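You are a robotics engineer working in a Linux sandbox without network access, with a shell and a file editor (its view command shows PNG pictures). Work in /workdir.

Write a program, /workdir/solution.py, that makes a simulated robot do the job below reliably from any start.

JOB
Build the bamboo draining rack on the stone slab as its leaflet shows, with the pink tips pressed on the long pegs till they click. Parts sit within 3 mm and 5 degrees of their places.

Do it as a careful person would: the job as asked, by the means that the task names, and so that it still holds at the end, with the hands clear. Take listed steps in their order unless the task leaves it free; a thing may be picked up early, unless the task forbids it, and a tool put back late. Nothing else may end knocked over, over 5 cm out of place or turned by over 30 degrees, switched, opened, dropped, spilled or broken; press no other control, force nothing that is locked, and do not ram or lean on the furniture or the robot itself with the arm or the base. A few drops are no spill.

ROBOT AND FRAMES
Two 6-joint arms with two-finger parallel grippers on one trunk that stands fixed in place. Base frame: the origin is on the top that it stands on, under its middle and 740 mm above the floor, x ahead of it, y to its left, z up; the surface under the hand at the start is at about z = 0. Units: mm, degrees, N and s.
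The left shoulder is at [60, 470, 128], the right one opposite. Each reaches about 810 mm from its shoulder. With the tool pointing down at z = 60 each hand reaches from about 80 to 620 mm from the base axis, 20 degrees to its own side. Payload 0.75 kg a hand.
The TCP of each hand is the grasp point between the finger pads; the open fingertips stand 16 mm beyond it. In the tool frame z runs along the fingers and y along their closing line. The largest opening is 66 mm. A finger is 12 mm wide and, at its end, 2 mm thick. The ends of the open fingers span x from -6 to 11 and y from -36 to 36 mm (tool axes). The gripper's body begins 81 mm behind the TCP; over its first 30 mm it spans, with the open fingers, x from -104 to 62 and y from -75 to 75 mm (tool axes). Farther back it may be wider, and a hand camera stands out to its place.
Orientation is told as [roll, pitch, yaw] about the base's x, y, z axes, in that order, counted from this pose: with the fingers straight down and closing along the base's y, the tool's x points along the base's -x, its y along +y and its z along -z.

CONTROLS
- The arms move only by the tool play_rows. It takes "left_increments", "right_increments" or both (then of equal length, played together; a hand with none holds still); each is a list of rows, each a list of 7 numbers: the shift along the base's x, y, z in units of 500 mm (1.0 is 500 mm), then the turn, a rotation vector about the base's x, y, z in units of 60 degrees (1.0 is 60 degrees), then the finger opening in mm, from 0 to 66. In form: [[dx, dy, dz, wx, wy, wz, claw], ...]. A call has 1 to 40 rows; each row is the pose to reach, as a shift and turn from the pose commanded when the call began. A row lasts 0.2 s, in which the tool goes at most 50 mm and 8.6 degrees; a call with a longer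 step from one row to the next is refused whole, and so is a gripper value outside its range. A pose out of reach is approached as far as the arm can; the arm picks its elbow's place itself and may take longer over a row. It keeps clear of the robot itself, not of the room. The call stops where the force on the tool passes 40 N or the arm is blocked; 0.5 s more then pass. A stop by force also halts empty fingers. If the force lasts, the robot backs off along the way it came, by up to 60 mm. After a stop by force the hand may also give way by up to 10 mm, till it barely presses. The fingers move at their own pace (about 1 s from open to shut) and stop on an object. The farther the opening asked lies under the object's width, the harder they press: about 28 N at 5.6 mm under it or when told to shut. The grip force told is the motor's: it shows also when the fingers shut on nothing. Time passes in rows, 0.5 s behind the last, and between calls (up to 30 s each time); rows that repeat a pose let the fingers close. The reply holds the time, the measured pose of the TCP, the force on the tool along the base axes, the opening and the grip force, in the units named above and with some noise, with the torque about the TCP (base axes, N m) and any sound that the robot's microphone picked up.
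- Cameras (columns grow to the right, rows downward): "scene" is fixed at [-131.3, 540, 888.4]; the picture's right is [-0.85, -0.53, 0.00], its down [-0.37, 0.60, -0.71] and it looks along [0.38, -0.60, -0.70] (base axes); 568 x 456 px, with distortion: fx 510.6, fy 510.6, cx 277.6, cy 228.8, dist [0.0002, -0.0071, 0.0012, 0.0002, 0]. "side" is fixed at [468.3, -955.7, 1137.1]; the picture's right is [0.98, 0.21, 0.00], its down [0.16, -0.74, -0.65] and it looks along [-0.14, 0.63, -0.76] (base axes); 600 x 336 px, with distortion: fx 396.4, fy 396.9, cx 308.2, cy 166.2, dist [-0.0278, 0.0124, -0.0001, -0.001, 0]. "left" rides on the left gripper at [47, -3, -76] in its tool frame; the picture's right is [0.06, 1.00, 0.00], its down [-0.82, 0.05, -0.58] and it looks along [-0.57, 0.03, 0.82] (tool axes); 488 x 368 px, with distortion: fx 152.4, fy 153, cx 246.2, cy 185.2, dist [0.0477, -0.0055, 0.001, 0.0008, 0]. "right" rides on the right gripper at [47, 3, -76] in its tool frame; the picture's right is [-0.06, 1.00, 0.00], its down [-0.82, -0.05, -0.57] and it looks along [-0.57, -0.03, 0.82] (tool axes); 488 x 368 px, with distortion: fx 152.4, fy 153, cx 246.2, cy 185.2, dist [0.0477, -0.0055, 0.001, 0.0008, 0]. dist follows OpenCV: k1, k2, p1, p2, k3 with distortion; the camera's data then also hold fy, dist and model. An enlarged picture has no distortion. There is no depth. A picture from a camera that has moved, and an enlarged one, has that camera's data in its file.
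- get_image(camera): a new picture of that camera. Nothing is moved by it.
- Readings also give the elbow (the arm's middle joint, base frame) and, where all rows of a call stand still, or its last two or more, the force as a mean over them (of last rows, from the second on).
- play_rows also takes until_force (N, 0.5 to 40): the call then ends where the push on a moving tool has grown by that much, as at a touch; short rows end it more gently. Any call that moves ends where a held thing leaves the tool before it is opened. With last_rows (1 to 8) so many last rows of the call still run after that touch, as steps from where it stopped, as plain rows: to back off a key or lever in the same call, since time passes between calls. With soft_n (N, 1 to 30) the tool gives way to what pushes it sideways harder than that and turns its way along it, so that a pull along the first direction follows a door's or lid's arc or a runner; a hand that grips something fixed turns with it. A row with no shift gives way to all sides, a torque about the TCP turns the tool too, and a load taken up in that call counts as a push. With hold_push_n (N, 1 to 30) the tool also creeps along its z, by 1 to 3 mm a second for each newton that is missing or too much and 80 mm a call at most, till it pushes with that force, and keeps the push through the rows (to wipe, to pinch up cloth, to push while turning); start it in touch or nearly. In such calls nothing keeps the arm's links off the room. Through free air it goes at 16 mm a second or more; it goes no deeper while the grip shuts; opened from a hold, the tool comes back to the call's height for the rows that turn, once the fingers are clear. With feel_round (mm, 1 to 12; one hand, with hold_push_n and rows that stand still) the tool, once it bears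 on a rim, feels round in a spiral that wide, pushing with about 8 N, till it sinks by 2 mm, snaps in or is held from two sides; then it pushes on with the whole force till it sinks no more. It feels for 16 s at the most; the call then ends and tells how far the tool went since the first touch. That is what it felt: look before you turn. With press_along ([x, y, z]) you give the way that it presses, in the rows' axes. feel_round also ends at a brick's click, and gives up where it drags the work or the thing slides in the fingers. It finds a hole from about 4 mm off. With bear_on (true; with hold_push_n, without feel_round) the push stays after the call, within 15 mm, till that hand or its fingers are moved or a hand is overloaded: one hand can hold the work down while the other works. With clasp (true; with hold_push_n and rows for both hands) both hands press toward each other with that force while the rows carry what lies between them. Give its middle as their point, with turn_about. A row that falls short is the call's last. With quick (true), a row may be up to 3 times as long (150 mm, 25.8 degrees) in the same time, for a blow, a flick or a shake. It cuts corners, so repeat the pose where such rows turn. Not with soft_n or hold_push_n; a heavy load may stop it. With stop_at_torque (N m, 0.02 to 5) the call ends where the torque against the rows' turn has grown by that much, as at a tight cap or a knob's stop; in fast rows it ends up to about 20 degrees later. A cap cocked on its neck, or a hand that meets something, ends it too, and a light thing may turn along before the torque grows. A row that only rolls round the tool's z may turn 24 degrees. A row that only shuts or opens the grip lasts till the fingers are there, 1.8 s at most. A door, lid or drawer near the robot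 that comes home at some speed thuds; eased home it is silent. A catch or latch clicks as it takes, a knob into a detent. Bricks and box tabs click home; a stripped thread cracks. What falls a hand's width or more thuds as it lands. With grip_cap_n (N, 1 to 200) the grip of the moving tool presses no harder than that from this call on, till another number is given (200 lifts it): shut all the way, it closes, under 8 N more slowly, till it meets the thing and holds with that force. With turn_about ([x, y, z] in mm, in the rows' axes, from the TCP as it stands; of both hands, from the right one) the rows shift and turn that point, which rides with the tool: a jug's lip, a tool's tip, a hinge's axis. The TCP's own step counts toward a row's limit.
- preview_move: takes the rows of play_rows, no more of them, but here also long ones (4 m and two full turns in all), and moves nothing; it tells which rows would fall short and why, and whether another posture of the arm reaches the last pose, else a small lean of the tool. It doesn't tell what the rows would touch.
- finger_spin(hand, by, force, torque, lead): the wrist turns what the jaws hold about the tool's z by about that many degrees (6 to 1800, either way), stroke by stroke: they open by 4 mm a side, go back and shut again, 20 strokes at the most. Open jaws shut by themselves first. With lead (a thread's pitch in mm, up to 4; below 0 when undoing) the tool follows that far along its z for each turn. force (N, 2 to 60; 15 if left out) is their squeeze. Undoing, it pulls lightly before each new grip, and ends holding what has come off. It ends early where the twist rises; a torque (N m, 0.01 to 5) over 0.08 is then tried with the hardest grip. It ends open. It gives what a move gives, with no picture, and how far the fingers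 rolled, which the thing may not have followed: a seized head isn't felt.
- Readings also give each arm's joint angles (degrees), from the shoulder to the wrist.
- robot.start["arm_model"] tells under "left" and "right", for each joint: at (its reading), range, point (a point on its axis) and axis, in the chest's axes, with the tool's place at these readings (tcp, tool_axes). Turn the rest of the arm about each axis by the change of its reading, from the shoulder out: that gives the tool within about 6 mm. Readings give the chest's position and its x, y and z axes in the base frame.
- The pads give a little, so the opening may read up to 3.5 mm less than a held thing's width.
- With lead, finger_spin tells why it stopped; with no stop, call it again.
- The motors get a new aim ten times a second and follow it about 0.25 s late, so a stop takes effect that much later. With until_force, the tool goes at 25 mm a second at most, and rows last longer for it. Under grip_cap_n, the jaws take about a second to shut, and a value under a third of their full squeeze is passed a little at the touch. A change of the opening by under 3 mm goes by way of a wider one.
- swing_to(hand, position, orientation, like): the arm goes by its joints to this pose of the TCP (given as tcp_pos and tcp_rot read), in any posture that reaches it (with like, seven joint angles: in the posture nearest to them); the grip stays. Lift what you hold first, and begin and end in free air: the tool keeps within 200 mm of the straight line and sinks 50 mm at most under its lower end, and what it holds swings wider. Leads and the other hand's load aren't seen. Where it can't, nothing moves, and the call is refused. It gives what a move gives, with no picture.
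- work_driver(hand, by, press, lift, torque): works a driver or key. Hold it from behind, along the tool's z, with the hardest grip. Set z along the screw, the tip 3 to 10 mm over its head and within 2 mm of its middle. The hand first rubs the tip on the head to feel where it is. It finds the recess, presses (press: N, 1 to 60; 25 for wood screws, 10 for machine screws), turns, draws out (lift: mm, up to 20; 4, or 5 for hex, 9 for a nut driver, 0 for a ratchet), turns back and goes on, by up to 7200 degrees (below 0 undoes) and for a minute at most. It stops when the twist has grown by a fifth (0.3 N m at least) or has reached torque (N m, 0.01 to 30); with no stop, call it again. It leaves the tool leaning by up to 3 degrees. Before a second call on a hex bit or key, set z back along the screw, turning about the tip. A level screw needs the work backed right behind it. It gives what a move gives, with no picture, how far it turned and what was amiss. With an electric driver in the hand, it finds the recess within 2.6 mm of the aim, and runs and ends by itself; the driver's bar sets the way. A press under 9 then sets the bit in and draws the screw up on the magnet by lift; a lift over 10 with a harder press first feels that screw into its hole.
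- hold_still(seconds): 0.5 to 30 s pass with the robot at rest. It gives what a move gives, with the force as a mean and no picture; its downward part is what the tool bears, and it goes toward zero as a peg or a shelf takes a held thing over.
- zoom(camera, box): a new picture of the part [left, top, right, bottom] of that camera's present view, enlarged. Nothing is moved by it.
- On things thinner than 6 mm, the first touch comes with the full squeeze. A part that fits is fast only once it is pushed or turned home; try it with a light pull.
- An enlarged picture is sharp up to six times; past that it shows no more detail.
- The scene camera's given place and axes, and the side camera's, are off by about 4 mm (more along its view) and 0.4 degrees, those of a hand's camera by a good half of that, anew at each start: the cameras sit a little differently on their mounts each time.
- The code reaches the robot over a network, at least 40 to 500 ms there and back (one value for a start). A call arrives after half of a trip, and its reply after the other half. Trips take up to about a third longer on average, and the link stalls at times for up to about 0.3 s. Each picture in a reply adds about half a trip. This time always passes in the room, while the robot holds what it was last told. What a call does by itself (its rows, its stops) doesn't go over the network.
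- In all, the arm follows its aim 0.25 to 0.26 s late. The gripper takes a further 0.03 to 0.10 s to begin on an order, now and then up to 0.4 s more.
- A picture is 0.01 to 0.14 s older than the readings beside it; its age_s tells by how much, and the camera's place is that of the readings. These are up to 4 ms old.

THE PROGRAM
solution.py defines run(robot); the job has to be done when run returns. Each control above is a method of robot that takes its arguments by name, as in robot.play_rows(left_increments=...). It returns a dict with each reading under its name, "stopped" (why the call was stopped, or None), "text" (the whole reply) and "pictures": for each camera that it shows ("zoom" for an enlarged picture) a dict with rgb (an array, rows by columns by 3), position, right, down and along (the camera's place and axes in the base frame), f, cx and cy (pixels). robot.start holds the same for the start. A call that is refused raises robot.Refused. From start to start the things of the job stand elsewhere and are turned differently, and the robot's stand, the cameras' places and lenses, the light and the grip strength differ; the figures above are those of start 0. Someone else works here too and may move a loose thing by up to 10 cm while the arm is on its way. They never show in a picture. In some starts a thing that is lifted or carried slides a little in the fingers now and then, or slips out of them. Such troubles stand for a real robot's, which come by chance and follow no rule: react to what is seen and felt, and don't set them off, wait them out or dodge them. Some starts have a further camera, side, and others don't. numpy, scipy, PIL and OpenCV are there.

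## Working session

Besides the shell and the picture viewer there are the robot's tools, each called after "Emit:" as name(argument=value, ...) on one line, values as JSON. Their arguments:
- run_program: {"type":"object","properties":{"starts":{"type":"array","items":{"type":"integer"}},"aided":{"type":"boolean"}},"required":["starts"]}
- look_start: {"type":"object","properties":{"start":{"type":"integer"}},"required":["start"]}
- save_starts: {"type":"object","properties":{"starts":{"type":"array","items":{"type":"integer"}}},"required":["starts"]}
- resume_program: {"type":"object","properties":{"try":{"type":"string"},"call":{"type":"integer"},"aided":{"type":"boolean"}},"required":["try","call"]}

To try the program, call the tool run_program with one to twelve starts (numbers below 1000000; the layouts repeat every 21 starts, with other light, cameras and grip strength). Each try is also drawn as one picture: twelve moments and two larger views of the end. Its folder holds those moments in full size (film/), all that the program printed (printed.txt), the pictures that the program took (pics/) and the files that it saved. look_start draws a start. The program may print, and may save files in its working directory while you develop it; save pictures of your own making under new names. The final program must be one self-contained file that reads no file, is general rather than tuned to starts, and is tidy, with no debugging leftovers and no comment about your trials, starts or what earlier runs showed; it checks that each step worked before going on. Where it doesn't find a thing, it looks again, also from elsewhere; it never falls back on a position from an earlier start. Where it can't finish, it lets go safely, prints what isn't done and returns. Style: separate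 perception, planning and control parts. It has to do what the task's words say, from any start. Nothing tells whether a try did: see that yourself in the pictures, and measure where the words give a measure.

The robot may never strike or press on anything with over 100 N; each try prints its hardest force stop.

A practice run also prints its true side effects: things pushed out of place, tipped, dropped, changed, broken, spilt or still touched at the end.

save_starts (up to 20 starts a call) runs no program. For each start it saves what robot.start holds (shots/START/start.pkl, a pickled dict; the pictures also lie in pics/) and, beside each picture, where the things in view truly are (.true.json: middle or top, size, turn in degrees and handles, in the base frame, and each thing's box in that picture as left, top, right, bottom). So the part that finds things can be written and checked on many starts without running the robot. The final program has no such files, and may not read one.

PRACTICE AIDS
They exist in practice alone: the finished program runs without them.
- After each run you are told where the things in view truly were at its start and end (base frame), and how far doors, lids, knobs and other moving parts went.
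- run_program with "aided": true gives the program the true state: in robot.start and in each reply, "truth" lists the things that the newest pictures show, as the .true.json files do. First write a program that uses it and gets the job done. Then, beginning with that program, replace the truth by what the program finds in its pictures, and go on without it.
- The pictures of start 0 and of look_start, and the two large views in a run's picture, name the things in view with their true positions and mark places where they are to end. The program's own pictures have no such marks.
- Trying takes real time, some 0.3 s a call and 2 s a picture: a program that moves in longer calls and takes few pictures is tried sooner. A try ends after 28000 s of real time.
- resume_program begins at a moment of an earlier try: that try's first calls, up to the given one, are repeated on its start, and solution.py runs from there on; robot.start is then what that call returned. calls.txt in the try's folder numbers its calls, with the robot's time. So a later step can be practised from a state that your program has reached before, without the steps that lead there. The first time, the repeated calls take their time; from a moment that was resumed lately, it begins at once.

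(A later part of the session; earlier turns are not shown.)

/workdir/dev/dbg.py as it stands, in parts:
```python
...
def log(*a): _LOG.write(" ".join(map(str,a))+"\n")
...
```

Emit:
run_program(starts=[0,3,4,9,10,11,15,16,1,14], aided=true)

```text
start 0: the program ran to its end; ended at 1565 s after 978 calls; force stops 0; side effects: none; picture: runs/023_start0/film.png
truly, at the start (base frame, mm): drip slab middle [293.0, -137.0, 11.0], turned -90.0 degrees; notched rail middle [417.0, -115.0, 19.0], turned -86.0 degrees; notched rail middle [472.0, -82.0, 19.0], turned -91.0 degrees; cross bar middle [191.0, 161.0, 10.0], turned -7.0 degrees; cross bar middle [286.0, 211.0, 10.0], turned -172.0 degrees; cross bar middle [148.0, -175.0, 10.0], turned 165.0 degrees; cross bar middle [346.0, 143.0, 10.0], turned 8.0 degrees; long peg middle [208.0, -347.0, 69.0], turned -108.0 degrees; long peg middle [248.0, -359.0, 69.0], turned -108.0 degrees; long peg middle [287.0, -372.0, 69.0], turned -108.0 degrees; long peg middle [326.0, -384.0, 69.0], turned -108.0 degrees; short peg middle [195.0, -389.0, 46.0], turned -108.0 degrees; short peg middle [234.0, -401.0, 46.0], turned -108.0 degrees; short peg middle [273.0, -414.0, 46.0], turned -108.0 degrees; short peg middle [312.0, -426.0, 46.0], turned -108.0 degrees; cup plate middle [517.0, 214.0, 7.0], turned 177.0 degrees
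truly, at the end (base frame, mm): drip slab middle [293.0, -137.0, 11.0], turned -90.0 degrees; notched rail middle [342.0, -137.0, 33.0], turned -90.0 degrees; notched rail middle [242.0, -138.0, 33.0], turned -90.0 degrees; cross bar middle [292.0, -92.0, 34.0], turned 91.0 degrees; cross bar middle [291.0, -2.0, 34.0], turned -89.0 degrees; cross bar middle [292.0, -137.0, 34.0], turned 91.0 degrees; cross bar middle [291.0, -47.0, 34.0], turned -89.0 degrees; long peg middle [341.0, -2.0, 83.0], turned -31.0 degrees; long peg middle [241.0, -48.0, 83.0], turned -60.0 degrees; long peg middle [241.0, -3.0, 83.0], turned -14.0 degrees; long peg middle [341.0, -47.0, 83.0], turned -166.0 degrees; short peg middle [242.0, -138.0, 60.0], turned 151.0 degrees; short peg middle [342.0, -137.0, 60.0], turned -14.0 degrees; short peg middle [342.0, -92.0, 60.0], turned 1.0 degrees; short peg middle [242.0, -93.0, 60.0], turned -29.0 degrees; cup plate middle [128.0, 1.0, 7.0], turned 0.0 degrees
open: {'plate': 1} 978 1565

start 3: the program ran to its end; ended at 1862 s after 1176 calls; force stops 0; side effects: none; picture: runs/023_start3/film.png
truly, at the start (base frame, mm): drip slab middle [141.0, -187.0, 11.0], turned -165.0 degrees; notched rail middle [387.0, -15.0, 19.0], turned -92.0 degrees; notched rail middle [482.0, -127.0, 19.0], turned -91.0 degrees; cross bar middle [231.0, 112.0, 10.0], turned -177.0 degrees; cross bar middle [274.0, 168.0, 10.0], turned -3.0 degrees; cross bar middle [331.0, 45.0, 10.0], turned -1.0 degrees; cross bar middle [141.0, 38.0, 10.0], turned 165.0 degrees; long peg middle [319.0, -347.0, 69.0], turned -92.0 degrees; long peg middle [360.0, -349.0, 69.0], turned -92.0 degrees; long peg middle [401.0, -350.0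, 69.0], turned -92.0 degrees; long peg middle [442.0, -351.0, 69.0], turned -92.0 degrees; short peg middle [317.0, -391.0, 46.0], turned -92.0 degrees; short peg middle [358.0, -393.0, 46.0], turned -92.0 degrees; short peg middle [399.0, -394.0, 46.0], turned -92.0 degrees; short peg middle [440.0, -395.0, 46.0], turned -92.0 degrees; cup plate middle [460.0, 129.0, 7.0], turned 5.0 degrees
truly, at the end (base frame, mm): drip slab middle [141.0, -187.0, 11.0], turned -165.0 degrees; notched rail middle [128.0, -139.0, 33.0], turned -165.0 degrees; notched rail middle [154.0, -236.0, 33.0], turned -165.0 degrees; cross bar middle [185.0, -176.0, 34.0], turned -165.0 degrees; cross bar middle [141.0, -187.0, 34.0], turned 15.0 degrees; cross bar middle [228.0, -163.0, 34.0], turned 15.0 degrees; cross bar middle [271.0, -152.0, 34.0], turned -165.0 degrees; long peg middle [241.0, -212.0, 83.0], turned -91.0 degrees; long peg middle [284.0, -200.0, 83.0], turned -45.0 degrees; long peg middle [258.0, -103.0, 83.0], turned -60.0 degrees; long peg middle [215.0, -115.0, 83.0], turned 110.0 degrees; short peg middle [171.0, -127.0, 60.0], turned -89.0 degrees; short peg middle [155.0, -236.0, 60.0], turned -74.0 degrees; short peg middle [128.0, -139.0, 60.0], turned -59.0 degrees; short peg middle [198.0, -224.0, 60.0], turned 106.0 degrees; cup plate middle [170.0, 3.0, 7.0], turned -30.0 degrees
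open: {'plate': 1, 'tip': 1} 1176 1862

start 4: the program ran to its end; ended at 1702 s after 921 calls; force stops 0; side effects: none; picture: runs/023_start4/film.png
truly, at the start (base frame, mm): drip slab middle [308.0, -130.0, 11.0], turned -88.0 degrees; notched rail middle [428.0, -170.0, 19.0], turned -88.0 degrees; notched rail middle [476.0, -169.0, 19.0], turned -89.0 degrees; cross bar middle [241.0, 198.0, 10.0], turned 141.0 degrees; cross bar middle [148.0, 114.0, 10.0], turned 180.0 degrees; cross bar middle [337.0, 124.0, 10.0], turned 3.0 degrees; cross bar middle [393.0, 130.0, 10.0], turned -5.0 degrees; long peg middle [205.0, -333.0, 69.0], turned -107.0 degrees; long peg middle [244.0, -345.0, 69.0], turned -107.0 degrees; long peg middle [283.0, -357.0, 69.0], turned -107.0 degrees; long peg middle [322.0, -369.0, 69.0], turned -107.0 degrees; short peg middle [192.0, -375.0, 46.0], turned -107.0 degrees; short peg middle [231.0, -387.0, 46.0], turned -107.0 degrees; short peg middle [270.0, -399.0, 46.0], turned -107.0 degrees; short peg middle [309.0, -411.0, 46.0], turned -107.0 degrees; cup plate middle [464.0, 151.0, 7.0], turned -1.0 degrees
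truly, at the end (base frame, mm): drip slab middle [308.0, -130.0, 11.0], turned -88.0 degrees; notched rail middle [357.0, -128.0, 33.0], turned -88.0 degrees; notched rail middle [257.0, -132.0, 33.0], turned -88.0 degrees; cross bar middle [304.0, -40.0, 34.0], turned 92.0 degrees; cross bar middle [307.0, -130.0, 34.0], turned 92.0 degrees; cross bar middle [305.0, -85.0, 34.0], turned 92.0 degrees; cross bar middle [302.0, 4.0, 34.0], turned 92.0 degrees; long peg middle [197.0, -334.0, 69.0], turned -109.0 degrees; long peg middle [236.0, -347.0, 69.0], turned -108.0 degrees; long peg middle [275.0, -360.0, 69.0], turned -108.0 degrees; long peg middle [314.0, -373.0, 69.0], turned -108.0 degrees; short peg middle [357.0, -128.0, 60.0], turned 78.0 degrees; short peg middle [355.0, -83.0, 60.0], turned 36.0 degrees; short peg middle [257.0, -132.0, 60.0], turned 62.0 degrees; short peg middle [255.0, -87.0, 60.0], turned -94.0 degrees; cup plate middle [129.0, 3.0, 7.0], turned 30.0 degrees
open: {'plate': 1, 'long peg': 4} 921 1702

start 9: the program ran to its end; ended at 1674 s after 1018 calls; force stops 0; side effects: none; picture: runs/023_start9/film.png
truly, at the start (base frame, mm): drip slab middle [165.0, -107.0, 11.0], turned -86.0 degrees; notched rail middle [407.0, -180.0, 19.0], turned -79.0 degrees; notched rail middle [477.0, -135.0, 19.0], turned -90.0 degrees; cross bar middle [185.0, 219.0, 10.0], turned 159.0 degrees; cross bar middle [265.0, 207.0, 10.0], turned -169.0 degrees; cross bar middle [327.0, 103.0, 10.0], turned 0.0 degrees; cross bar middle [381.0, 129.0, 10.0], turned 15.0 degrees; long peg middle [162.0, -334.0, 69.0], turned -82.0 degrees; long peg middle [203.0, -329.0, 69.0], turned -82.0 degrees; long peg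 middle [244.0, -323.0, 69.0], turned -82.0 degrees; long peg middle [284.0, -317.0, 69.0], turned -82.0 degrees; short peg middle [168.0, -378.0, 46.0], turned -82.0 degrees; short peg middle [209.0, -372.0, 46.0], turned -82.0 degrees; short peg middle [249.0, -367.0, 46.0], turned -82.0 degrees; short peg middle [290.0, -361.0, 46.0], turned -82.0 degrees; cup plate middle [458.0, 149.0, 7.0], turned 1.0 degrees
truly, at the end (base frame, mm): drip slab middle [165.0, -107.0, 11.0], turned -86.0 degrees; notched rail middle [215.0, -104.0, 33.0], turned -86.0 degrees; notched rail middle [115.0, -110.0, 33.0], turned -86.0 degrees; cross bar middle [331.0, -1.0, 10.0], turned -120.0 degrees; cross bar middle [159.0, -17.0, 34.0], turned -86.0 degrees; cross bar middle [165.0, -107.0, 34.0], turned 94.0 degrees; cross bar middle [156.0, 28.0, 34.0], turned 94.0 degrees; long peg middle [206.0, 31.0, 83.0], turned -26.0 degrees; long peg middle [110.0, -20.0, 83.0], turned 5.0 degrees; long peg middle [209.0, -14.0, 83.0], turned -29.0 degrees; long peg middle [107.0, 25.0, 83.0], turned -28.0 degrees; short peg middle [116.0, -110.0, 60.0], turned 110.0 degrees; short peg middle [215.0, -104.0, 60.0], turned 4.0 degrees; short peg middle [113.0, -66.0, 60.0], turned -147.0 degrees; short peg middle [212.0, -59.0, 60.0], turned 4.0 degrees; cup plate middle [171.0, -202.0, 45.0], turned -86.0 degrees
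open: {'bar': 1} 1018 1674

start 10: the program ran to its end; ended at 204 s after 173 calls; force stops 0; side effects: none; picture: runs/023_start10/film.png
truly, at the start (base frame, mm): drip slab middle [299.0, -130.0, 11.0], turned -90.0 degrees; notched rail middle [412.0, -172.0, 19.0], turned -88.0 degrees; notched rail middle [466.0, -167.0, 19.0], turned -92.0 degrees; cross bar middle [111.0, 56.0, 10.0], turned 10.0 degrees; cross bar middle [178.0, 14.0, 10.0], turned -4.0 degrees; cross bar middle [318.0, 130.0, 10.0], turned -26.0 degrees; cross bar middle [183.0, 221.0, 10.0], turned -24.0 degrees; long peg middle [219.0, -362.0, 69.0], turned -77.0 degrees; long peg middle [258.0, -352.0, 69.0], turned -77.0 degrees; long peg middle [298.0, -343.0, 69.0], turned -77.0 degrees; long peg middle [338.0, -333.0, 69.0], turned -77.0 degrees; short peg middle [229.0, -404.0, 46.0], turned -77.0 degrees; short peg middle [268.0, -395.0, 46.0], turned -77.0 degrees; short peg middle [308.0, -386.0, 46.0], turned -77.0 degrees; short peg middle [348.0, -376.0, 46.0], turned -77.0 degrees; cup plate middle [547.0, 237.0, 7.0], turned 174.0 degrees
truly, at the end (base frame, mm): drip slab middle [299.0, -130.0, 11.0], turned -90.0 degrees; notched rail middle [412.0, -172.0, 19.0], turned -88.0 degrees; notched rail middle [249.0, -139.0, 33.0], turned -120.0 degrees; cross bar middle [111.0, 56.0, 10.0], turned 10.0 degrees; cross bar middle [178.0, 14.0, 10.0], turned -4.0 degrees; cross bar middle [318.0, 130.0, 10.0], turned -26.0 degrees; cross bar middle [183.0, 221.0, 10.0], turned -24.0 degrees; long peg middle [219.0, -362.0, 69.0], turned -77.0 degrees; long peg middle [258.0, -352.0, 69.0], turned -77.0 degrees; long peg middle [298.0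, -343.0, 69.0], turned -77.0 degrees; long peg middle [338.0, -333.0, 69.0], turned -77.0 degrees; short peg middle [229.0, -404.0, 46.0], turned -77.0 degrees; short peg middle [268.0, -395.0, 46.0], turned -77.0 degrees; short peg middle [308.0, -386.0, 46.0], turned -77.0 degrees; short peg middle [348.0, -376.0, 46.0], turned -77.0 degrees; cup plate middle [547.0, 237.0, 7.0], turned 174.0 degrees
TOP + RAIL_HEIGHT
                     ~~~~~~~~~~~~~~~~~~~~~^^^
IndexError: list index out of range

open: {'rail': 2, 'bar': '-', 'plate': '-', 'long peg': '-', 'tip': '-', 'short peg': '-', 'cup': '-'} 173 203

start 11: the program ran to its end; ended at 1581 s after 1018 calls; force stops 0; side effects: none; picture: runs/023_start11/film.png
truly, at the start (base frame, mm): drip slab middle [306.0, -132.0, 11.0], turned -92.0 degrees; notched rail middle [436.0, -113.0, 19.0], turned -91.0 degrees; notched rail middle [477.0, -135.0, 19.0], turned -90.0 degrees; cross bar middle [175.0, 227.0, 10.0], turned 29.0 degrees; cross bar middle [331.0, 129.0, 10.0], turned 6.0 degrees; cross bar middle [121.0, -112.0, 10.0], turned 35.0 degrees; cross bar middle [280.0, 172.0, 10.0], turned 6.0 degrees; long peg middle [181.0, -355.0, 69.0], turned -85.0 degrees; long peg middle [222.0, -352.0, 69.0], turned -85.0 degrees; long peg middle [262.0, -348.0, 69.0], turned -85.0 degrees; long peg middle [303.0, -345.0, 69.0], turned -85.0 degrees; short peg middle [184.0, -399.0, 46.0], turned -85.0 degrees; short peg middle [225.0, -396.0, 46.0], turned -85.0 degrees; short peg middle [266.0, -392.0, 46.0], turned -85.0 degrees; short peg middle [307.0, -389.0, 46.0], turned -85.0 degrees; cup plate middle [450.0, 145.0, 7.0], turned 3.0 degrees
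truly, at the end (base frame, mm): drip slab middle [306.0, -132.0, 11.0], turned -92.0 degrees; notched rail middle [355.0, -134.0, 33.0], turned -92.0 degrees; notched rail middle [255.0, -130.0, 33.0], turned -92.0 degrees; cross bar middle [309.0, -42.0, 34.0], turned 88.0 degrees; cross bar middle [307.0, -87.0, 34.0], turned 88.0 degrees; cross bar middle [305.0, -132.0, 34.0], turned 88.0 degrees; cross bar middle [311.0, 3.0, 34.0], turned -92.0 degrees; long peg middle [361.0, 1.0, 83.0], turned -46.0 degrees; long peg middle [359.0, -44.0, 83.0], turned -31.0 degrees; long peg middle [261.0, 5.0, 83.0], turned -17.0 degrees; long peg middle [259.0, -40.0, 83.0], turned -31.0 degrees; short peg middle [255.0, -130.0, 60.0], turned -48.0 degrees; short peg middle [355.0, -134.0, 60.0], turned -17.0 degrees; short peg middle [257.0, -85.0, 60.0], turned -2.0 degrees; short peg middle [357.0, -89.0, 60.0], turned -2.0 degrees; cup plate middle [144.0, -1.0, 7.0], turned 30.0 degrees
open: {'plate': 1} 1018 1581

start 15: the program ran to its end; ended at 1244 s after 919 calls; force stops 0; side effects: none; picture: runs/023_start15/film.png
truly, at the start (base frame, mm): drip slab middle [300.0, -135.0, 11.0], turned -90.0 degrees; notched rail middle [428.0, -139.0, 19.0], turned -91.0 degrees; notched rail middle [476.0, -119.0, 19.0], turned -91.0 degrees; cross bar middle [125.0, 136.0, 10.0], turned 156.0 degrees; cross bar middle [191.0, 39.0, 10.0], turned 180.0 degrees; cross bar middle [126.0, -127.0, 10.0], turned -17.0 degrees; cross bar middle [294.0, 128.0, 10.0], turned 4.0 degrees; long peg middle [254.0, -384.0, 69.0], turned -84.0 degrees; long peg middle [295.0, -380.0, 69.0], turned -84.0 degrees; long peg middle [335.0, -375.0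, 69.0], turned -84.0 degrees; long peg middle [376.0, -370.0, 69.0], turned -84.0 degrees; short peg middle [259.0, -428.0, 46.0], turned -84.0 degrees; short peg middle [300.0, -423.0, 46.0], turned -84.0 degrees; short peg middle [340.0, -419.0, 46.0], turned -84.0 degrees; short peg middle [381.0, -414.0, 46.0], turned -84.0 degrees; cup plate middle [505.0, 173.0, 7.0], turned -166.0 degrees
truly, at the end (base frame, mm): drip slab middle [300.0, -135.0, 11.0], turned -90.0 degrees; notched rail middle [350.0, -135.0, 33.0], turned -90.0 degrees; notched rail middle [250.0, -135.0, 33.0], turned -90.0 degrees; cross bar middle [299.0, -45.0, 34.0], turned -90.0 degrees; cross bar middle [300.0, -90.0, 34.0], turned 90.0 degrees; cross bar middle [299.0, -135.0, 34.0], turned -90.0 degrees; cross bar middle [300.0, 0.0, 34.0], turned -90.0 degrees; long peg middle [350.0, 0.0, 83.0], turned -31.0 degrees; long peg middle [349.0, -45.0, 83.0], turned -28.0 degrees; long peg middle [250.0, 0.0, 83.0], turned -15.0 degrees; long peg middle [249.0, -45.0, 83.0], turned -28.0 degrees; short peg middle [350.0, -90.0, 60.0], turned 0.0 degrees; short peg middle [249.0, -90.0, 60.0], turned 0.0 degrees; short peg middle [249.0, -135.0, 60.0], turned -14.0 degrees; short peg middle [350.0, -135.0, 60.0], turned -14.0 degrees; cup plate middle [505.0, 173.0, 7.0], turned -166.0 degrees
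open: {'plate': 1} 919 1244

start 16: the program ran to its end; ended at 1744 s after 949 calls; force stops 0; side effects: none; picture: runs/023_start16/film.png
truly, at the start (base frame, mm): drip slab middle [300.0, -135.0, 11.0], turned -90.0 degrees; notched rail middle [425.0, -126.0, 19.0], turned -93.0 degrees; notched rail middle [491.0, -142.0, 19.0], turned -94.0 degrees; cross bar middle [255.0, 174.0, 10.0], turned 8.0 degrees; cross bar middle [126.0, 44.0, 10.0], turned -136.0 degrees; cross bar middle [305.0, 120.0, 10.0], turned 2.0 degrees; cross bar middle [374.0, 141.0, 10.0], turned -5.0 degrees; long peg middle [250.0, -374.0, 69.0], turned -105.0 degrees; long peg middle [289.0, -384.0, 69.0], turned -105.0 degrees; long peg middle [329.0, -394.0, 69.0], turned -105.0 degrees; long peg middle [369.0, -405.0, 69.0], turned -105.0 degrees; short peg middle [239.0, -416.0, 46.0], turned -105.0 degrees; short peg middle [278.0, -427.0, 46.0], turned -105.0 degrees; short peg middle [318.0, -437.0, 46.0], turned -105.0 degrees; short peg middle [358.0, -447.0, 46.0], turned -105.0 degrees; cup plate middle [516.0, 189.0, 7.0], turned -157.0 degrees
truly, at the end (base frame, mm): drip slab middle [300.0, -135.0, 11.0], turned -90.0 degrees; notched rail middle [350.0, -135.0, 33.0], turned -90.0 degrees; notched rail middle [250.0, -135.0, 33.0], turned -90.0 degrees; cross bar middle [300.0, 0.0, 34.0], turned 90.0 degrees; cross bar middle [300.0, -135.0, 34.0], turned 90.0 degrees; cross bar middle [300.0, -90.0, 34.0], turned 90.0 degrees; cross bar middle [300.0, -45.0, 34.0], turned -90.0 degrees; long peg middle [350.0, 0.0, 83.0], turned -44.0 degrees; long peg middle [250.0, 0.0, 83.0], turned -30.0 degrees; long peg middle [350.0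, -46.0, 83.0], turned -31.0 degrees; long peg middle [250.0, -45.0, 83.0], turned -47.0 degrees; short peg middle [350.0, -90.0, 60.0], turned 0.0 degrees; short peg middle [249.0, -90.0, 60.0], turned 0.0 degrees; short peg middle [249.0, -135.0, 60.0], turned -30.0 degrees; short peg middle [350.0, -135.0, 60.0], turned -30.0 degrees; cup plate middle [128.0, 18.0, 7.0], turned -180.0 degrees
open: {'plate': 1} 949 1743

start 1: the program ran to its end; ended at 1552 s after 969 calls; force stops 0; side effects: none; picture: runs/023_start1/film.png
truly, at the start (base frame, mm): drip slab middle [300.0, -145.0, 11.0], turned -89.0 degrees; notched rail middle [429.0, -116.0, 19.0], turned -94.0 degrees; notched rail middle [477.0, -135.0, 19.0], turned -90.0 degrees; cross bar middle [107.0, 49.0, 10.0], turned 2.0 degrees; cross bar middle [266.0, 166.0, 10.0], turned 8.0 degrees; cross bar middle [316.0, 154.0, 10.0], turned 3.0 degrees; cross bar middle [166.0, -1.0, 10.0], turned 164.0 degrees; long peg middle [219.0, -350.0, 69.0], turned -97.0 degrees; long peg middle [260.0, -354.0, 69.0], turned -97.0 degrees; long peg middle [301.0, -359.0, 69.0], turned -97.0 degrees; long peg middle [341.0, -364.0, 69.0], turned -97.0 degrees; short peg middle [214.0, -393.0, 46.0], turned -97.0 degrees; short peg middle [255.0, -398.0, 46.0], turned -97.0 degrees; short peg middle [295.0, -403.0, 46.0], turned -97.0 degrees; short peg middle [336.0, -408.0, 46.0], turned -97.0 degrees; cup plate middle [430.0, 138.0, 7.0], turned -23.0 degrees
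truly, at the end (base frame, mm): drip slab middle [300.0, -145.0, 11.0], turned -89.0 degrees; notched rail middle [349.0, -144.0, 33.0], turned -89.0 degrees; notched rail middle [250.0, -145.0, 33.0], turned -89.0 degrees; cross bar middle [300.0, -144.0, 34.0], turned -89.0 degrees; cross bar middle [299.0, -55.0, 34.0], turned 91.0 degrees; cross bar middle [298.0, -10.0, 34.0], turned -89.0 degrees; cross bar middle [299.0, -100.0, 34.0], turned 91.0 degrees; long peg middle [348.0, -9.0, 83.0], turned -43.0 degrees; long peg middle [249.0, -55.0, 83.0], turned -32.0 degrees; long peg middle [248.0, -10.0, 83.0], turned -30.0 degrees; long peg middle [348.0, -54.0, 83.0], turned -1.0 degrees; short peg middle [249.0, -145.0, 60.0], turned 107.0 degrees; short peg middle [249.0, -101.0, 60.0], turned 1.0 degrees; short peg middle [349.0, -144.0, 60.0], turned -32.0 degrees; short peg middle [349.0, -99.0, 60.0], turned 2.0 degrees; cup plate middle [136.0, -1.0, 7.0], turned -150.0 degrees
open: {'plate': 1} 969 1552

start 14: the program ran to its end; ended at 1591 s after 1167 calls; force stops 0; side effects: none; picture: runs/023_start14/film.png
truly, at the start (base frame, mm): drip slab middle [315.0, -140.0, 11.0], turned -89.0 degrees; notched rail middle [437.0, -126.0, 19.0], turned -89.0 degrees; notched rail middle [490.0, -112.0, 19.0], turned -88.0 degrees; cross bar middle [235.0, 142.0, 10.0], turned 0.0 degrees; cross bar middle [336.0, 127.0, 10.0], turned 6.0 degrees; cross bar middle [155.0, 59.0, 10.0], turned -160.0 degrees; cross bar middle [411.0, 123.0, 10.0], turned -1.0 degrees; long peg middle [274.0, -359.0, 69.0], turned -118.0 degrees; long peg middle [310.0, -378.0, 69.0], turned -118.0 degrees; long peg middle [346.0, -397.0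, 69.0], turned -118.0 degrees; long peg middle [382.0, -416.0, 69.0], turned -118.0 degrees; short peg middle [253.0, -398.0, 46.0], turned -118.0 degrees; short peg middle [289.0, -417.0, 46.0], turned -118.0 degrees; short peg middle [326.0, -436.0, 46.0], turned -118.0 degrees; short peg middle [362.0, -455.0, 46.0], turned -118.0 degrees; cup plate middle [522.0, 161.0, 7.0], turned -118.0 degrees
truly, at the end (base frame, mm): drip slab middle [315.0, -140.0, 11.0], turned -90.0 degrees; notched rail middle [365.0, -140.0, 33.0], turned -89.0 degrees; notched rail middle [265.0, -141.0, 33.0], turned -89.0 degrees; cross bar middle [315.0, -140.0, 34.0], turned 91.0 degrees; cross bar middle [314.0, -50.0, 34.0], turned 91.0 degrees; cross bar middle [315.0, -95.0, 34.0], turned -89.0 degrees; cross bar middle [314.0, -5.0, 34.0], turned -89.0 degrees; long peg middle [364.0, -5.0, 83.0], turned -12.0 degrees; long peg middle [364.0, -50.0, 83.0], turned -31.0 degrees; long peg middle [263.0, -5.0, 83.0], turned -43.0 degrees; long peg middle [264.0, -50.0, 83.0], turned -33.0 degrees; short peg middle [365.0, -95.0, 60.0], turned -14.0 degrees; short peg middle [264.0, -96.0, 60.0], turned -13.0 degrees; short peg middle [365.0, -140.0, 60.0], turned 166.0 degrees; short peg middle [316.0, -235.0, 54.0], turned -107.0 degrees; cup plate middle [168.0, -20.0, 7.0], turned 0.0 degrees
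open: {'plate': 1, 'short peg': 1} 1167 1591
```

```bash
cd /workdir; sort -k2 -n /tmp/mem.log | tail -1; cat > dev/sb.sh <<'E'
#!/bin/bash
# sb.sh RUN: setbacks per start, compacted
for d in /workdir/runs/$1_start*; do echo "${d##*start}: $(grep -a '^##\|BARRED\|!!.*[Ss]top\|thud' $d/log.txt | sed 's/setback: //; s/^## //; s/ t[0-9]* / /; s/the //g; s/   BARRED.*/BARRED/' | awk '{k=$0; sub(/^c[0-9]* /,"",k); if(k==p){n++} else {if(p!="")printf "%s%s; ",f,(n>1?" x"n:""); p=k; f=$0; n=1}} END{printf "%s%s",f,(n>1?" x"n:"")}')"; done
E
chmod +x dev/sb.sh; dev/sb.sh 023 | cut -c1-900
```

```text
22:37:20 2490 3.66 21
0: c122 bar isn't where it was; BARRED x76
1: c79 rail isn't where it was; BARRED x72; c702 right arm doesn't get to its aim
10: c85 slab isn't where it was; c95 slab can't be found; c101 slab isn't where it was x11
11: BARRED x73; c595 left arm fell short on its way; BARRED x7; c832 right arm doesn't get to its aim; BARRED; c945 right arm doesn't get to its aim; BARRED x11
14: BARRED x90; c697 long peg can't be made out in hand x2; c717 right arm doesn't get to its aim; c1000 short peg can't be made out in hand x7; c1073 right arm doesn't get to its aim; c1083 short peg can't be made out in hand x7
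15: BARRED x13; c222 no arm can bring a bar to its place; BARRED x20; c284 no arm can bring a plate to its place; BARRED x12; c309 no arm can bring a plate to its place; BARRED x12; c334 no arm can bring a plate to its place; BARRED x12; c359 no arm can bring a plate to its place; BARRED x12; c384 no arm can bring a plate to its place; BARRED x12; c409 no arm can bring a plate to its place; BARRED x12; c434 no arm can bring a plate to its place; BARRED x12; c459 no arm can bring a plate to its place; BARRED x12; c484 no arm can bring a plate to its place; BARRED x12; c509 no arm can bring a plate to its place; BARRED x12; c534 no arm can bring a plate to its place; BARRED x12; c559 no arm can bring a plate to its place; BARRED x12; c584 no arm can bring a plate to its place; c603 right arm doesn't get to its aim
16: BARRED x54; c512 left arm fell short of its aim; BARRED x18
3: c160 bar isn't where it was; BARRED x3; c241 bar can't be made out in hand; BARRED x79; c675 left arm fell short of its aim; BARRED x7; c721 long peg can't be made out in hand x2; c744 long peg doesn't go in; c755 long peg can't be made out in hand; c771 long peg doesn't go in; c781 long peg can't be made out in hand x2; c805 long peg doesn't go in; c816 long peg can't be made out in hand; c987 right arm fell short of its aim x13
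4: BARRED x6; c236 plate isn't where it was; BARRED x50; c520 left arm fell short of its aim; BARRED x13; c610 holder isn't where it was x16; c862 short peg can't be made out in hand; c879 short peg doesn't go in
9: BARRED x12; c170 no arm can bring a bar to its place; BARRED x24; c276 no arm can bring a bar to its place; BARRED x11; c307 bar can't be made out in hand; BARRED x12; c343 no arm can bring a bar to its place; BARRED x23; c402 no arm can bring a bar to its place; BARRED x25; c463 no arm can bring a bar to its place; BARRED x21; c520 no arm can bring a bar to its place; BARRED x5;    !! 561 stopped in row 10 (left hand): held thing left tool; commanded pose is now measured one ['stopped in row 10 (left hand): held thing left tool; commanded pose is now measured one']; c561 left arm was stopped: stopped in row 10 (left hand): held thing left tool; commanded pose is now measured one; BARRED x3; c903 short peg can't be made out in hand x2; c965 right arm doesn't get to its aim
```

```bash
cd /workdir; grep -a -v "look\|merit\|glide\|lower\|released" runs/023_start16/log.txt | cut -c1-150 | sed -n '28,50p'; grep -a "RESULT" runs/023_start*/log.txt | grep -a "cup\|tip" | cut -c9-90 | head -50; ls runs/023_start16/film | tr '\n' ' '
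```

```text
   BARRED left [294.24 -42.55  42.65]
PICK c175 t337 left bar at [375. 144.  -0.] cost 3.3 tilt 30 yaw 85 spin -180
  held [-0.44 -0.    1.33 -0.   -0.26  0.  ] w18.8 F[ 2. -2.  3.] off[ 0.9  -1.13  0.94]
 INSERT [-90.   0.  24.] stretch 0.90 w18.8 F[ 0. -2.  1.] err[-1.6   1.38 37.34  0.85  0.04  0.38]
  inserted True w18.8 F[-1. -2.  3.] err[ 0.55 -0.04 -0.27  0.14 -0.02 -0.04]
  RESULT bar [ 0.69 -0.34  0.38  0.16 -0.38  0.03] true-belief [-2.04 -1.94] z[24.0, 44.0]
== checkpoint 199 bar
PICK c201 t400 left bar at [256. 177.   0.] cost 1.1 tilt 0 yaw -82 spin 0
  held [-0.8   0.    0.37  0.   -0.07 -0.  ] w18.9 F[-1.  2.  0.] off[0.12 0.81 0.34]
 INSERT [-135.    0.   24.] stretch 0.90 w18.9 F[-2.  3.  0.] err[ 2.02  1.6  36.03 -0.29 -0.43 -0.18]
  inserted True w18.9 F[-0.  2.  4.] err[-0.37 -0.53 -0.12 -0.07 -0.2  -0.05]
  RESULT bar [-0.12  0.37  0.58  0.01  0.52 -0.01] true-belief [-1.77 -2.03] z[24.0, 44.0]
== checkpoint 222 plate
PICK c224 t447 left plate at [517. 192.  -0.] cost 0.4 tilt 0 yaw -67 spin 180
  held [-0.51  0.    0.88  0.   -0.11  0.  ] w57.1 F[-2.  1.  0.] off[-0.35  0.4   0.88]
 SETDOWN [150.   0.   0.] -90.00000000000001
== checkpoint 243 plate
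   BARRED right [150.36   3.7   18.7 ]
   BARRED right [150.36  -0.37  19.22]
   BARRED right [150.37  -4.3   18.7 ]
   BARRED right [150.36   7.5   17.15]
   BARRED right [150.36  -0.23  19.22]
   BARRED right [150.37  -8.1   17.15]
_start0/log.txt:  RESULT tip [-0.13 -0.8   0.11 -0.06 -0.15 -0.06] 
_start0/log.txt:  RESULT tip [-0.41  0.4  -0.41 -0.04 -0.15  0.06] 
_start0/log.txt:  RESULT tip [-0.75 -0.15  0.16  0.04  0.13  0.08] 
_start0/log.txt:  RESULT tip [ 0.42 -0.22 -0.1   0.28 -0.28  0.14] 
_start0/log.txt:  RESULT cup [-0.09 -0.47 -0.15  0.12  0.06 -0.15] 
_start1/log.txt:  RESULT tip [-0.25 -0.41 -0.16  0.11  0.15 -0.13] 
_start1/log.txt:  RESULT tip [ 0.91  0.26  0.11  0.38  0.36 -0.  ] 
_start1/log.txt:  RESULT tip [ 0.69 -0.14  1.35 -0.25 -0.04 -0.11] 
_start1/log.txt:  RESULT tip [-0.04  0.   -1.07 -0.28 -0.25 -0.01] 
_start1/log.txt:  RESULT cup [ 0.31 -0.35 -0.12  0.05 -0.04  0.07] 
_start11/log.txt:  RESULT tip [-0.37 -0.78  1.28  0.23  0.34 -0.06] 
_start11/log.txt:  RESULT tip [ 0.4   0.03  0.16 -0.15 -0.31 -0.07] 
_start11/log.txt:  RESULT tip [-0.11 -0.05  0.04  0.06  0.02 -0.13] 
_start11/log.txt:  RESULT tip [ 0.43  0.61 -0.45  0.4  -0.75 -0.19] 
_start11/log.txt:  RESULT cup [-1.25 -0.38 -0.09 -0.01 -0.13 -0.01] 
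_start14/log.txt:  RESULT tip [-0.56  0.56  0.14  0.09  0.26 -0.06] true-belief [-
_start14/log.txt:  RESULT tip [ 0.62  0.01 -0.03 -0.14 -0.36 -0.05] true-belief [-
_start14/log.txt:  RESULT tip [-0.33 -0.12  1.04 -0.19  0.25 -0.03] true-belief [9
_start14/log.txt:  RESULT tip [-0.12 -0.55  0.35 -0.04  0.06 -0.14] true-belief [9
_start15/log.txt:  RESULT tip [-0.19 -0.29 -0.01  0.21  0.11 -0.14] 
_start15/log.txt:  RESULT tip [ 0.92  0.52  0.82 -0.12  0.13 -0.05] 
_start15/log.txt:  RESULT tip [-0.25 -0.01  0.37 -0.04 -0.24  0.02] 
_start15/log.txt:  RESULT tip [ 0.4  -0.79 -1.66 -0.19 -0.22 -0.14] 
_start15/log.txt:  RESULT cup [-0.91  1.05 -0.46  0.06 -0.22  0.06] 
_start16/log.txt:  RESULT tip [ 0.73 -0.39  1.09 -0.06 -0.02 -0.05] 
_start16/log.txt:  RESULT tip [ 0.43 -0.21 -0.16 -0.14 -0.08 -0.03] 
_start16/log.txt:  RESULT tip [ 0.77 -0.13  0.16 -0.38 -0.2  -0.02] 
_start16/log.txt:  RESULT tip [-0.   -0.46  1.14 -0.13  0.63  0.06] 
_start16/log.txt:  RESULT cup [-2.17 -0.31 -0.04  0.05 -0.05  0.08] 
_start3/log.txt:  RESULT tip [-0.32 -0.15 -0.91 -0.18 -0.09  0.01] 
_start3/log.txt:  RESULT tip [-0.2   0.36 -0.17  0.47  0.09 -0.13] 
_start3/log.txt:  RESULT tip [ 0.21  0.18  1.27  0.11 -0.39 -0.06] 
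_start3/log.txt:  RESULT cup [-0.63  0.01 -0.81  0.12 -0.27 -0.23] 
_start4/log.txt:  RESULT cup [-0.89  1.21 -0.55  0.12 -0.22 -0.06] 
_start9/log.txt:  RESULT tip [ 0.66 -0.39 -0.13  0.2   0.42  0.06] 
_start9/log.txt:  RESULT tip [ 0.58 -0.46  1.01  0.43  0.06  0.2 ] 
_start9/log.txt:  RESULT tip [ 0.28 -0.65  0.37 -0.08 -0.12  0.01] 
_start9/log.txt:  RESULT tip [-0.22 -0.46 -0.21 -0.43 -0.2   0.29] 
_start9/log.txt:  RESULT cup [-0.11 -0.95 -0.52  0.05  0.04 -0.18] 
00_0s.png 01_53s.png 02_98s.png 03_160s.png 04_272s.png 05_391s.png 06_611s.png 07_798s.png 08_987s.png 09_1223s.png 10_1428s.png 11_1744s.png 
```

View /workdir/runs/023_start9/film.png

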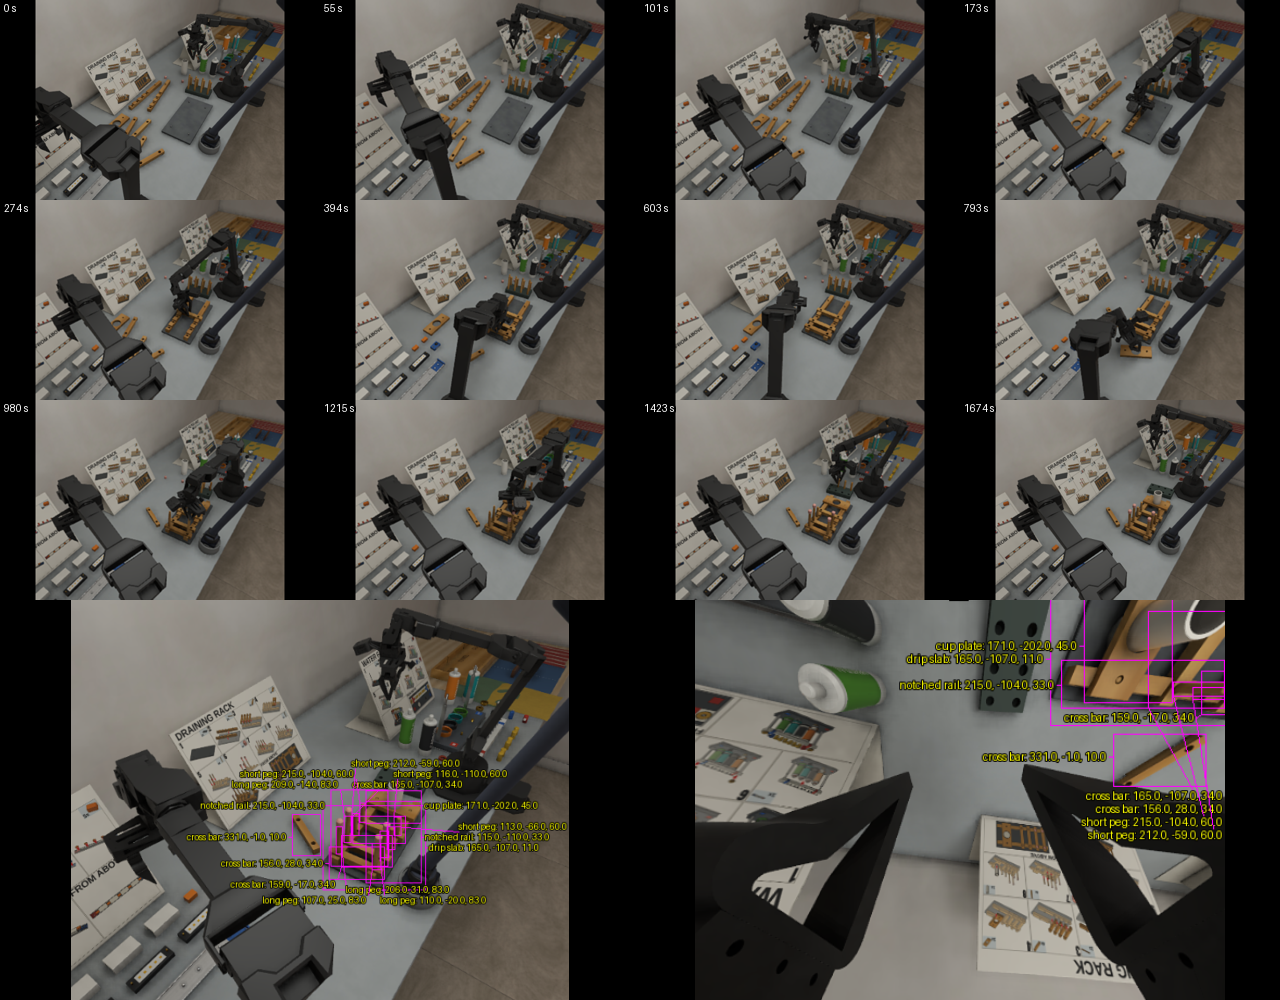

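```bash
cd /workdir; grep -a -n "merit slab\|SURVEYED\|PICK\|held\|INSERT\|SEEK\|##" runs/023_start10/log.txt | cut -c1-170 | head -24; grep -a "look" runs/023_start10/log.txt | sed -n '1,400p' | awk '{print $2,$6,$7}' | uniq -c | tr '\n' ';' | cut -c1-1500; cat dev/ov.py
```

```text
3:   merit slab [ 291. -123.] [0.88 0.41]
62:   merit slab [ 309. -132.] [0.71 0.5 ]
124:SURVEYED missing []
126:PICK c74 t105 right rail at [ 467. -166.   -0.] cost 1.2 tilt 0 yaw 88 spin 0
131:  held [-0.22  0.    0.81  0.   -0.08  0.  ] w21.4 F[-1. -1.  0.] off[-0.23 -0.23  0.81]
132: INSERT [ 0. 50. 14.] stretch 0.80 w21.4 F[ 3.  2. -0.] err[-0.31  1.03 25.07 -0.09  0.05 -0.09]
135:## c85 t129 setback: the slab isn't where it was
138:SEEK slab [ 300.5  -129.94    0.  ] [([299.0, -130.0, 11.0], -90.0, 0)]
141:   merit slab [ 336. -195.] [0.01 0.02]
145:   merit slab [ 372. -195.] [0.27 0.03]
150:   merit slab [ 372. -204.] [0.33 0.02]
154:   merit slab [ 336. -267.] [0.06 0.03]
155:## c95 t143 setback: the slab can't be found
158: INSERT [ 0. 50. 14.] stretch 0.80 w21.4 F[-0.  1.  1.] err[-3.51  0.87 31.41  0.51  0.43  0.66]
161:## c101 t150 setback: the slab isn't where it was
164: INSERT [ 0. 50. 14.] stretch 0.80 w21.4 F[2. 1. 1.] err[-2.97  0.09 29.17  0.39  0.38  0.54]
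167:## c107 t153 setback: the slab isn't where it was
170: INSERT [ 0. 50. 14.] stretch 0.80 w21.4 F[-0.  0. -0.] err[-2.62 -0.23 28.53  0.27  0.38  0.44]
173:## c113 t157 setback: the slab isn't where it was
176: INSERT [ 0. 50. 14.] stretch 0.80 w21.4 F[-1.  0.  0.] err[-2.04 -0.82 28.17  0.07  0.27  0.43]
179:## c119 t161 setback: the slab isn't where it was
182: INSERT [ 0. 50. 14.] stretch 0.80 w21.4 F[-0. -1.  0.] err[-1.32 -0.52 27.99  0.13  0.1   0.12]
185:## c125 t165 setback: the slab isn't where it was
188: INSERT [  0. -50.  14.] stretch 0.71 w21.4 F[ 3.  4. -2.] err[ 0.51  1.37 21.45 -0.35 -0.46  0.15]
      1 4  ;      1 4 sl8 ;      1 4 ra6 ;      1 4 ra8 ;      2 4 ba2 ;      1 4 ho7 L6;      1 4 ho8 L1;      1 8 sl7 ra9;      1 8 ra5 ;      1 8 ra4 ;      1 8 ra1 ;      1 8 ra6 ;      1 8 ba1 ;      1 12 sl8 ra9;      1 12 ba9 ;      1 12 ba8 ;      2 12 ba1 ;      1 12 ba3 ;      1 15 sl6 ra9;      1 15 pl1 ;      2 15 ba8 ;      1 19 sl8 ra8;      1 19 pl8 ;      1 23 sl9 ra8;      1 26 ra9 ra4;      1 30 sl8 ra9;      1 35 ra7 ra5;      1 39 sl5 ra8;      1 42 sl7 ra8;      1 46 sl7 ra5;      1 50 sl4 ra7;      1 50 sl5 ;      1 50 sl8 ;      1 50 sl7 ;      1 50 ra5 ;      1 50 ra2 ;      1 50 ra5 ;      1 50 ra9 ;      2 50 ra8 ;      3 50 ra5 ;      2 50 ra8 ;      1 50 ra7 ;      3 50 pl9 ;      1 50 ba8 ;      1 50 ba6 ;      2 50 ba7 ;      1 50 ba9 ;      2 50 ba8 ;      1 50 ba6 ;      1 50 ba8 ;      2 50 ba9 ;      1 50 ba8 ;      1 50 ho6 L6;      1 50 ho7 L6;      1 50 ho9 L7;      1 50 ho6 L1;      1 50 ho7 L1;      1 50 ho9 L2;      1 50 sl4 ra6;      1 50 sl4 ra8;      1 55 ra9 ra9;      1 56 cu9 ;      1 59 sl8 ra7;      1 60 ti9 ;      1 63 sl8 ra7;      1 64 ti9 ;      1 67 ra9 ra9;      1 68 ti9 ;      1 71 sl8 ra9;      1 72 ti9 ;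      1 77 ra9 ra8;      1 78 ra9 ra9;      1 84 sl4 ra9;      1 85 sl5 ra9;      1 89 sl4 ra9;      1 89 sl0 ;      1 92 sl9 ra9;      2 92 sl2 ;      1 95 sl8 ra9;      2 95 sl2 ;      1 95 sl5 ;      1 95 sl1 ;      2 95 sl0 ;      1 100 ra9 ra9;      1 101 ra9 ra9;      1 106 ra9 ra9;      1 107 ra9 ra9;      1 112 ra
import sys,cv2,numpy as np
d=sys.argv[1]; ns=[int(x) for x in sys.argv[2:]]
ims=[cv2.imread(f'/workdir/runs/{d}/ov/{n:03}.jpg') for n in ns]; cols=3 if len(ims)>4 else 2
h=max(i.shape[0] for i in ims);w=max(i.shape[1] for i in ims)
W=np.zeros((h*((len(ims)+cols-1)//cols),w*cols,3),np.uint8)
for j,i in enumerate(ims): W[j//cols*h:j//cols*h+i.shape[0],j%cols*w:j%cols*w+i.shape[1]]=i
if W.shape[1]>1600: W=cv2.resize(W,None,fx=1600/W.shape[1],fy=1600/W.shape[1],interpolation=cv2.INTER_AREA)
cv2.imwrite('/tmp/m.png',W)
```

```bash
cd /workdir; python3 dev/ov.py 023_start10 84 85 89 92; sed -n 132,155p runs/023_start10/log.txt | cut -c1-120
```

```text
 INSERT [ 0. 50. 14.] stretch 0.80 w21.4 F[ 3.  2. -0.] err[-0.31  1.03 25.07 -0.09  0.05 -0.09]
    look 84 r f152 0.1s sl4 ra9 ra9 ba9 ba8
    look 85 r f350 0.1s sl5 ra9 ra9
## c85 t129 setback: the slab isn't where it was
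  recover w21.4 F[ 3.  2. -0.] err[-0.42  0.98 24.88 -0.03  0.48 -0.12]
== checkpoint 86 rail
SEEK slab [ 300.5  -129.94    0.  ] [([299.0, -130.0, 11.0], -90.0, 0)]
    look 89 r f152 0.2s sl4 ra9 ra9 pl7 ba9 ba9 ti9
    look 89 r f152 0.1s sl0
   merit slab [ 336. -195.] [0.01 0.02]
    look 92 r f152 0.1s sl9 ra9 ra9 ba7 ba9 ba8 ho9 L9 ti9
    look 92 r f152 0.1s sl2
    look 92 r f152 0.1s sl2
   merit slab [ 372. -195.] [0.27 0.03]
    look 95 r f152 0.1s sl8 ra9 ra9 pl9 ba9 ho9 L8 L9 ti9
    look 95 r f152 0.1s sl2
    look 95 r f152 0.1s sl2
    look 95 r f152 0.1s sl5
   merit slab [ 372. -204.] [0.33 0.02]
    look 95 r f152 0.1s sl1
    look 95 r f152 0.1s sl0
    look 95 r f152 0.1s sl0
   merit slab [ 336. -267.] [0.06 0.03]
## c95 t143 setback: the slab can't be found
```

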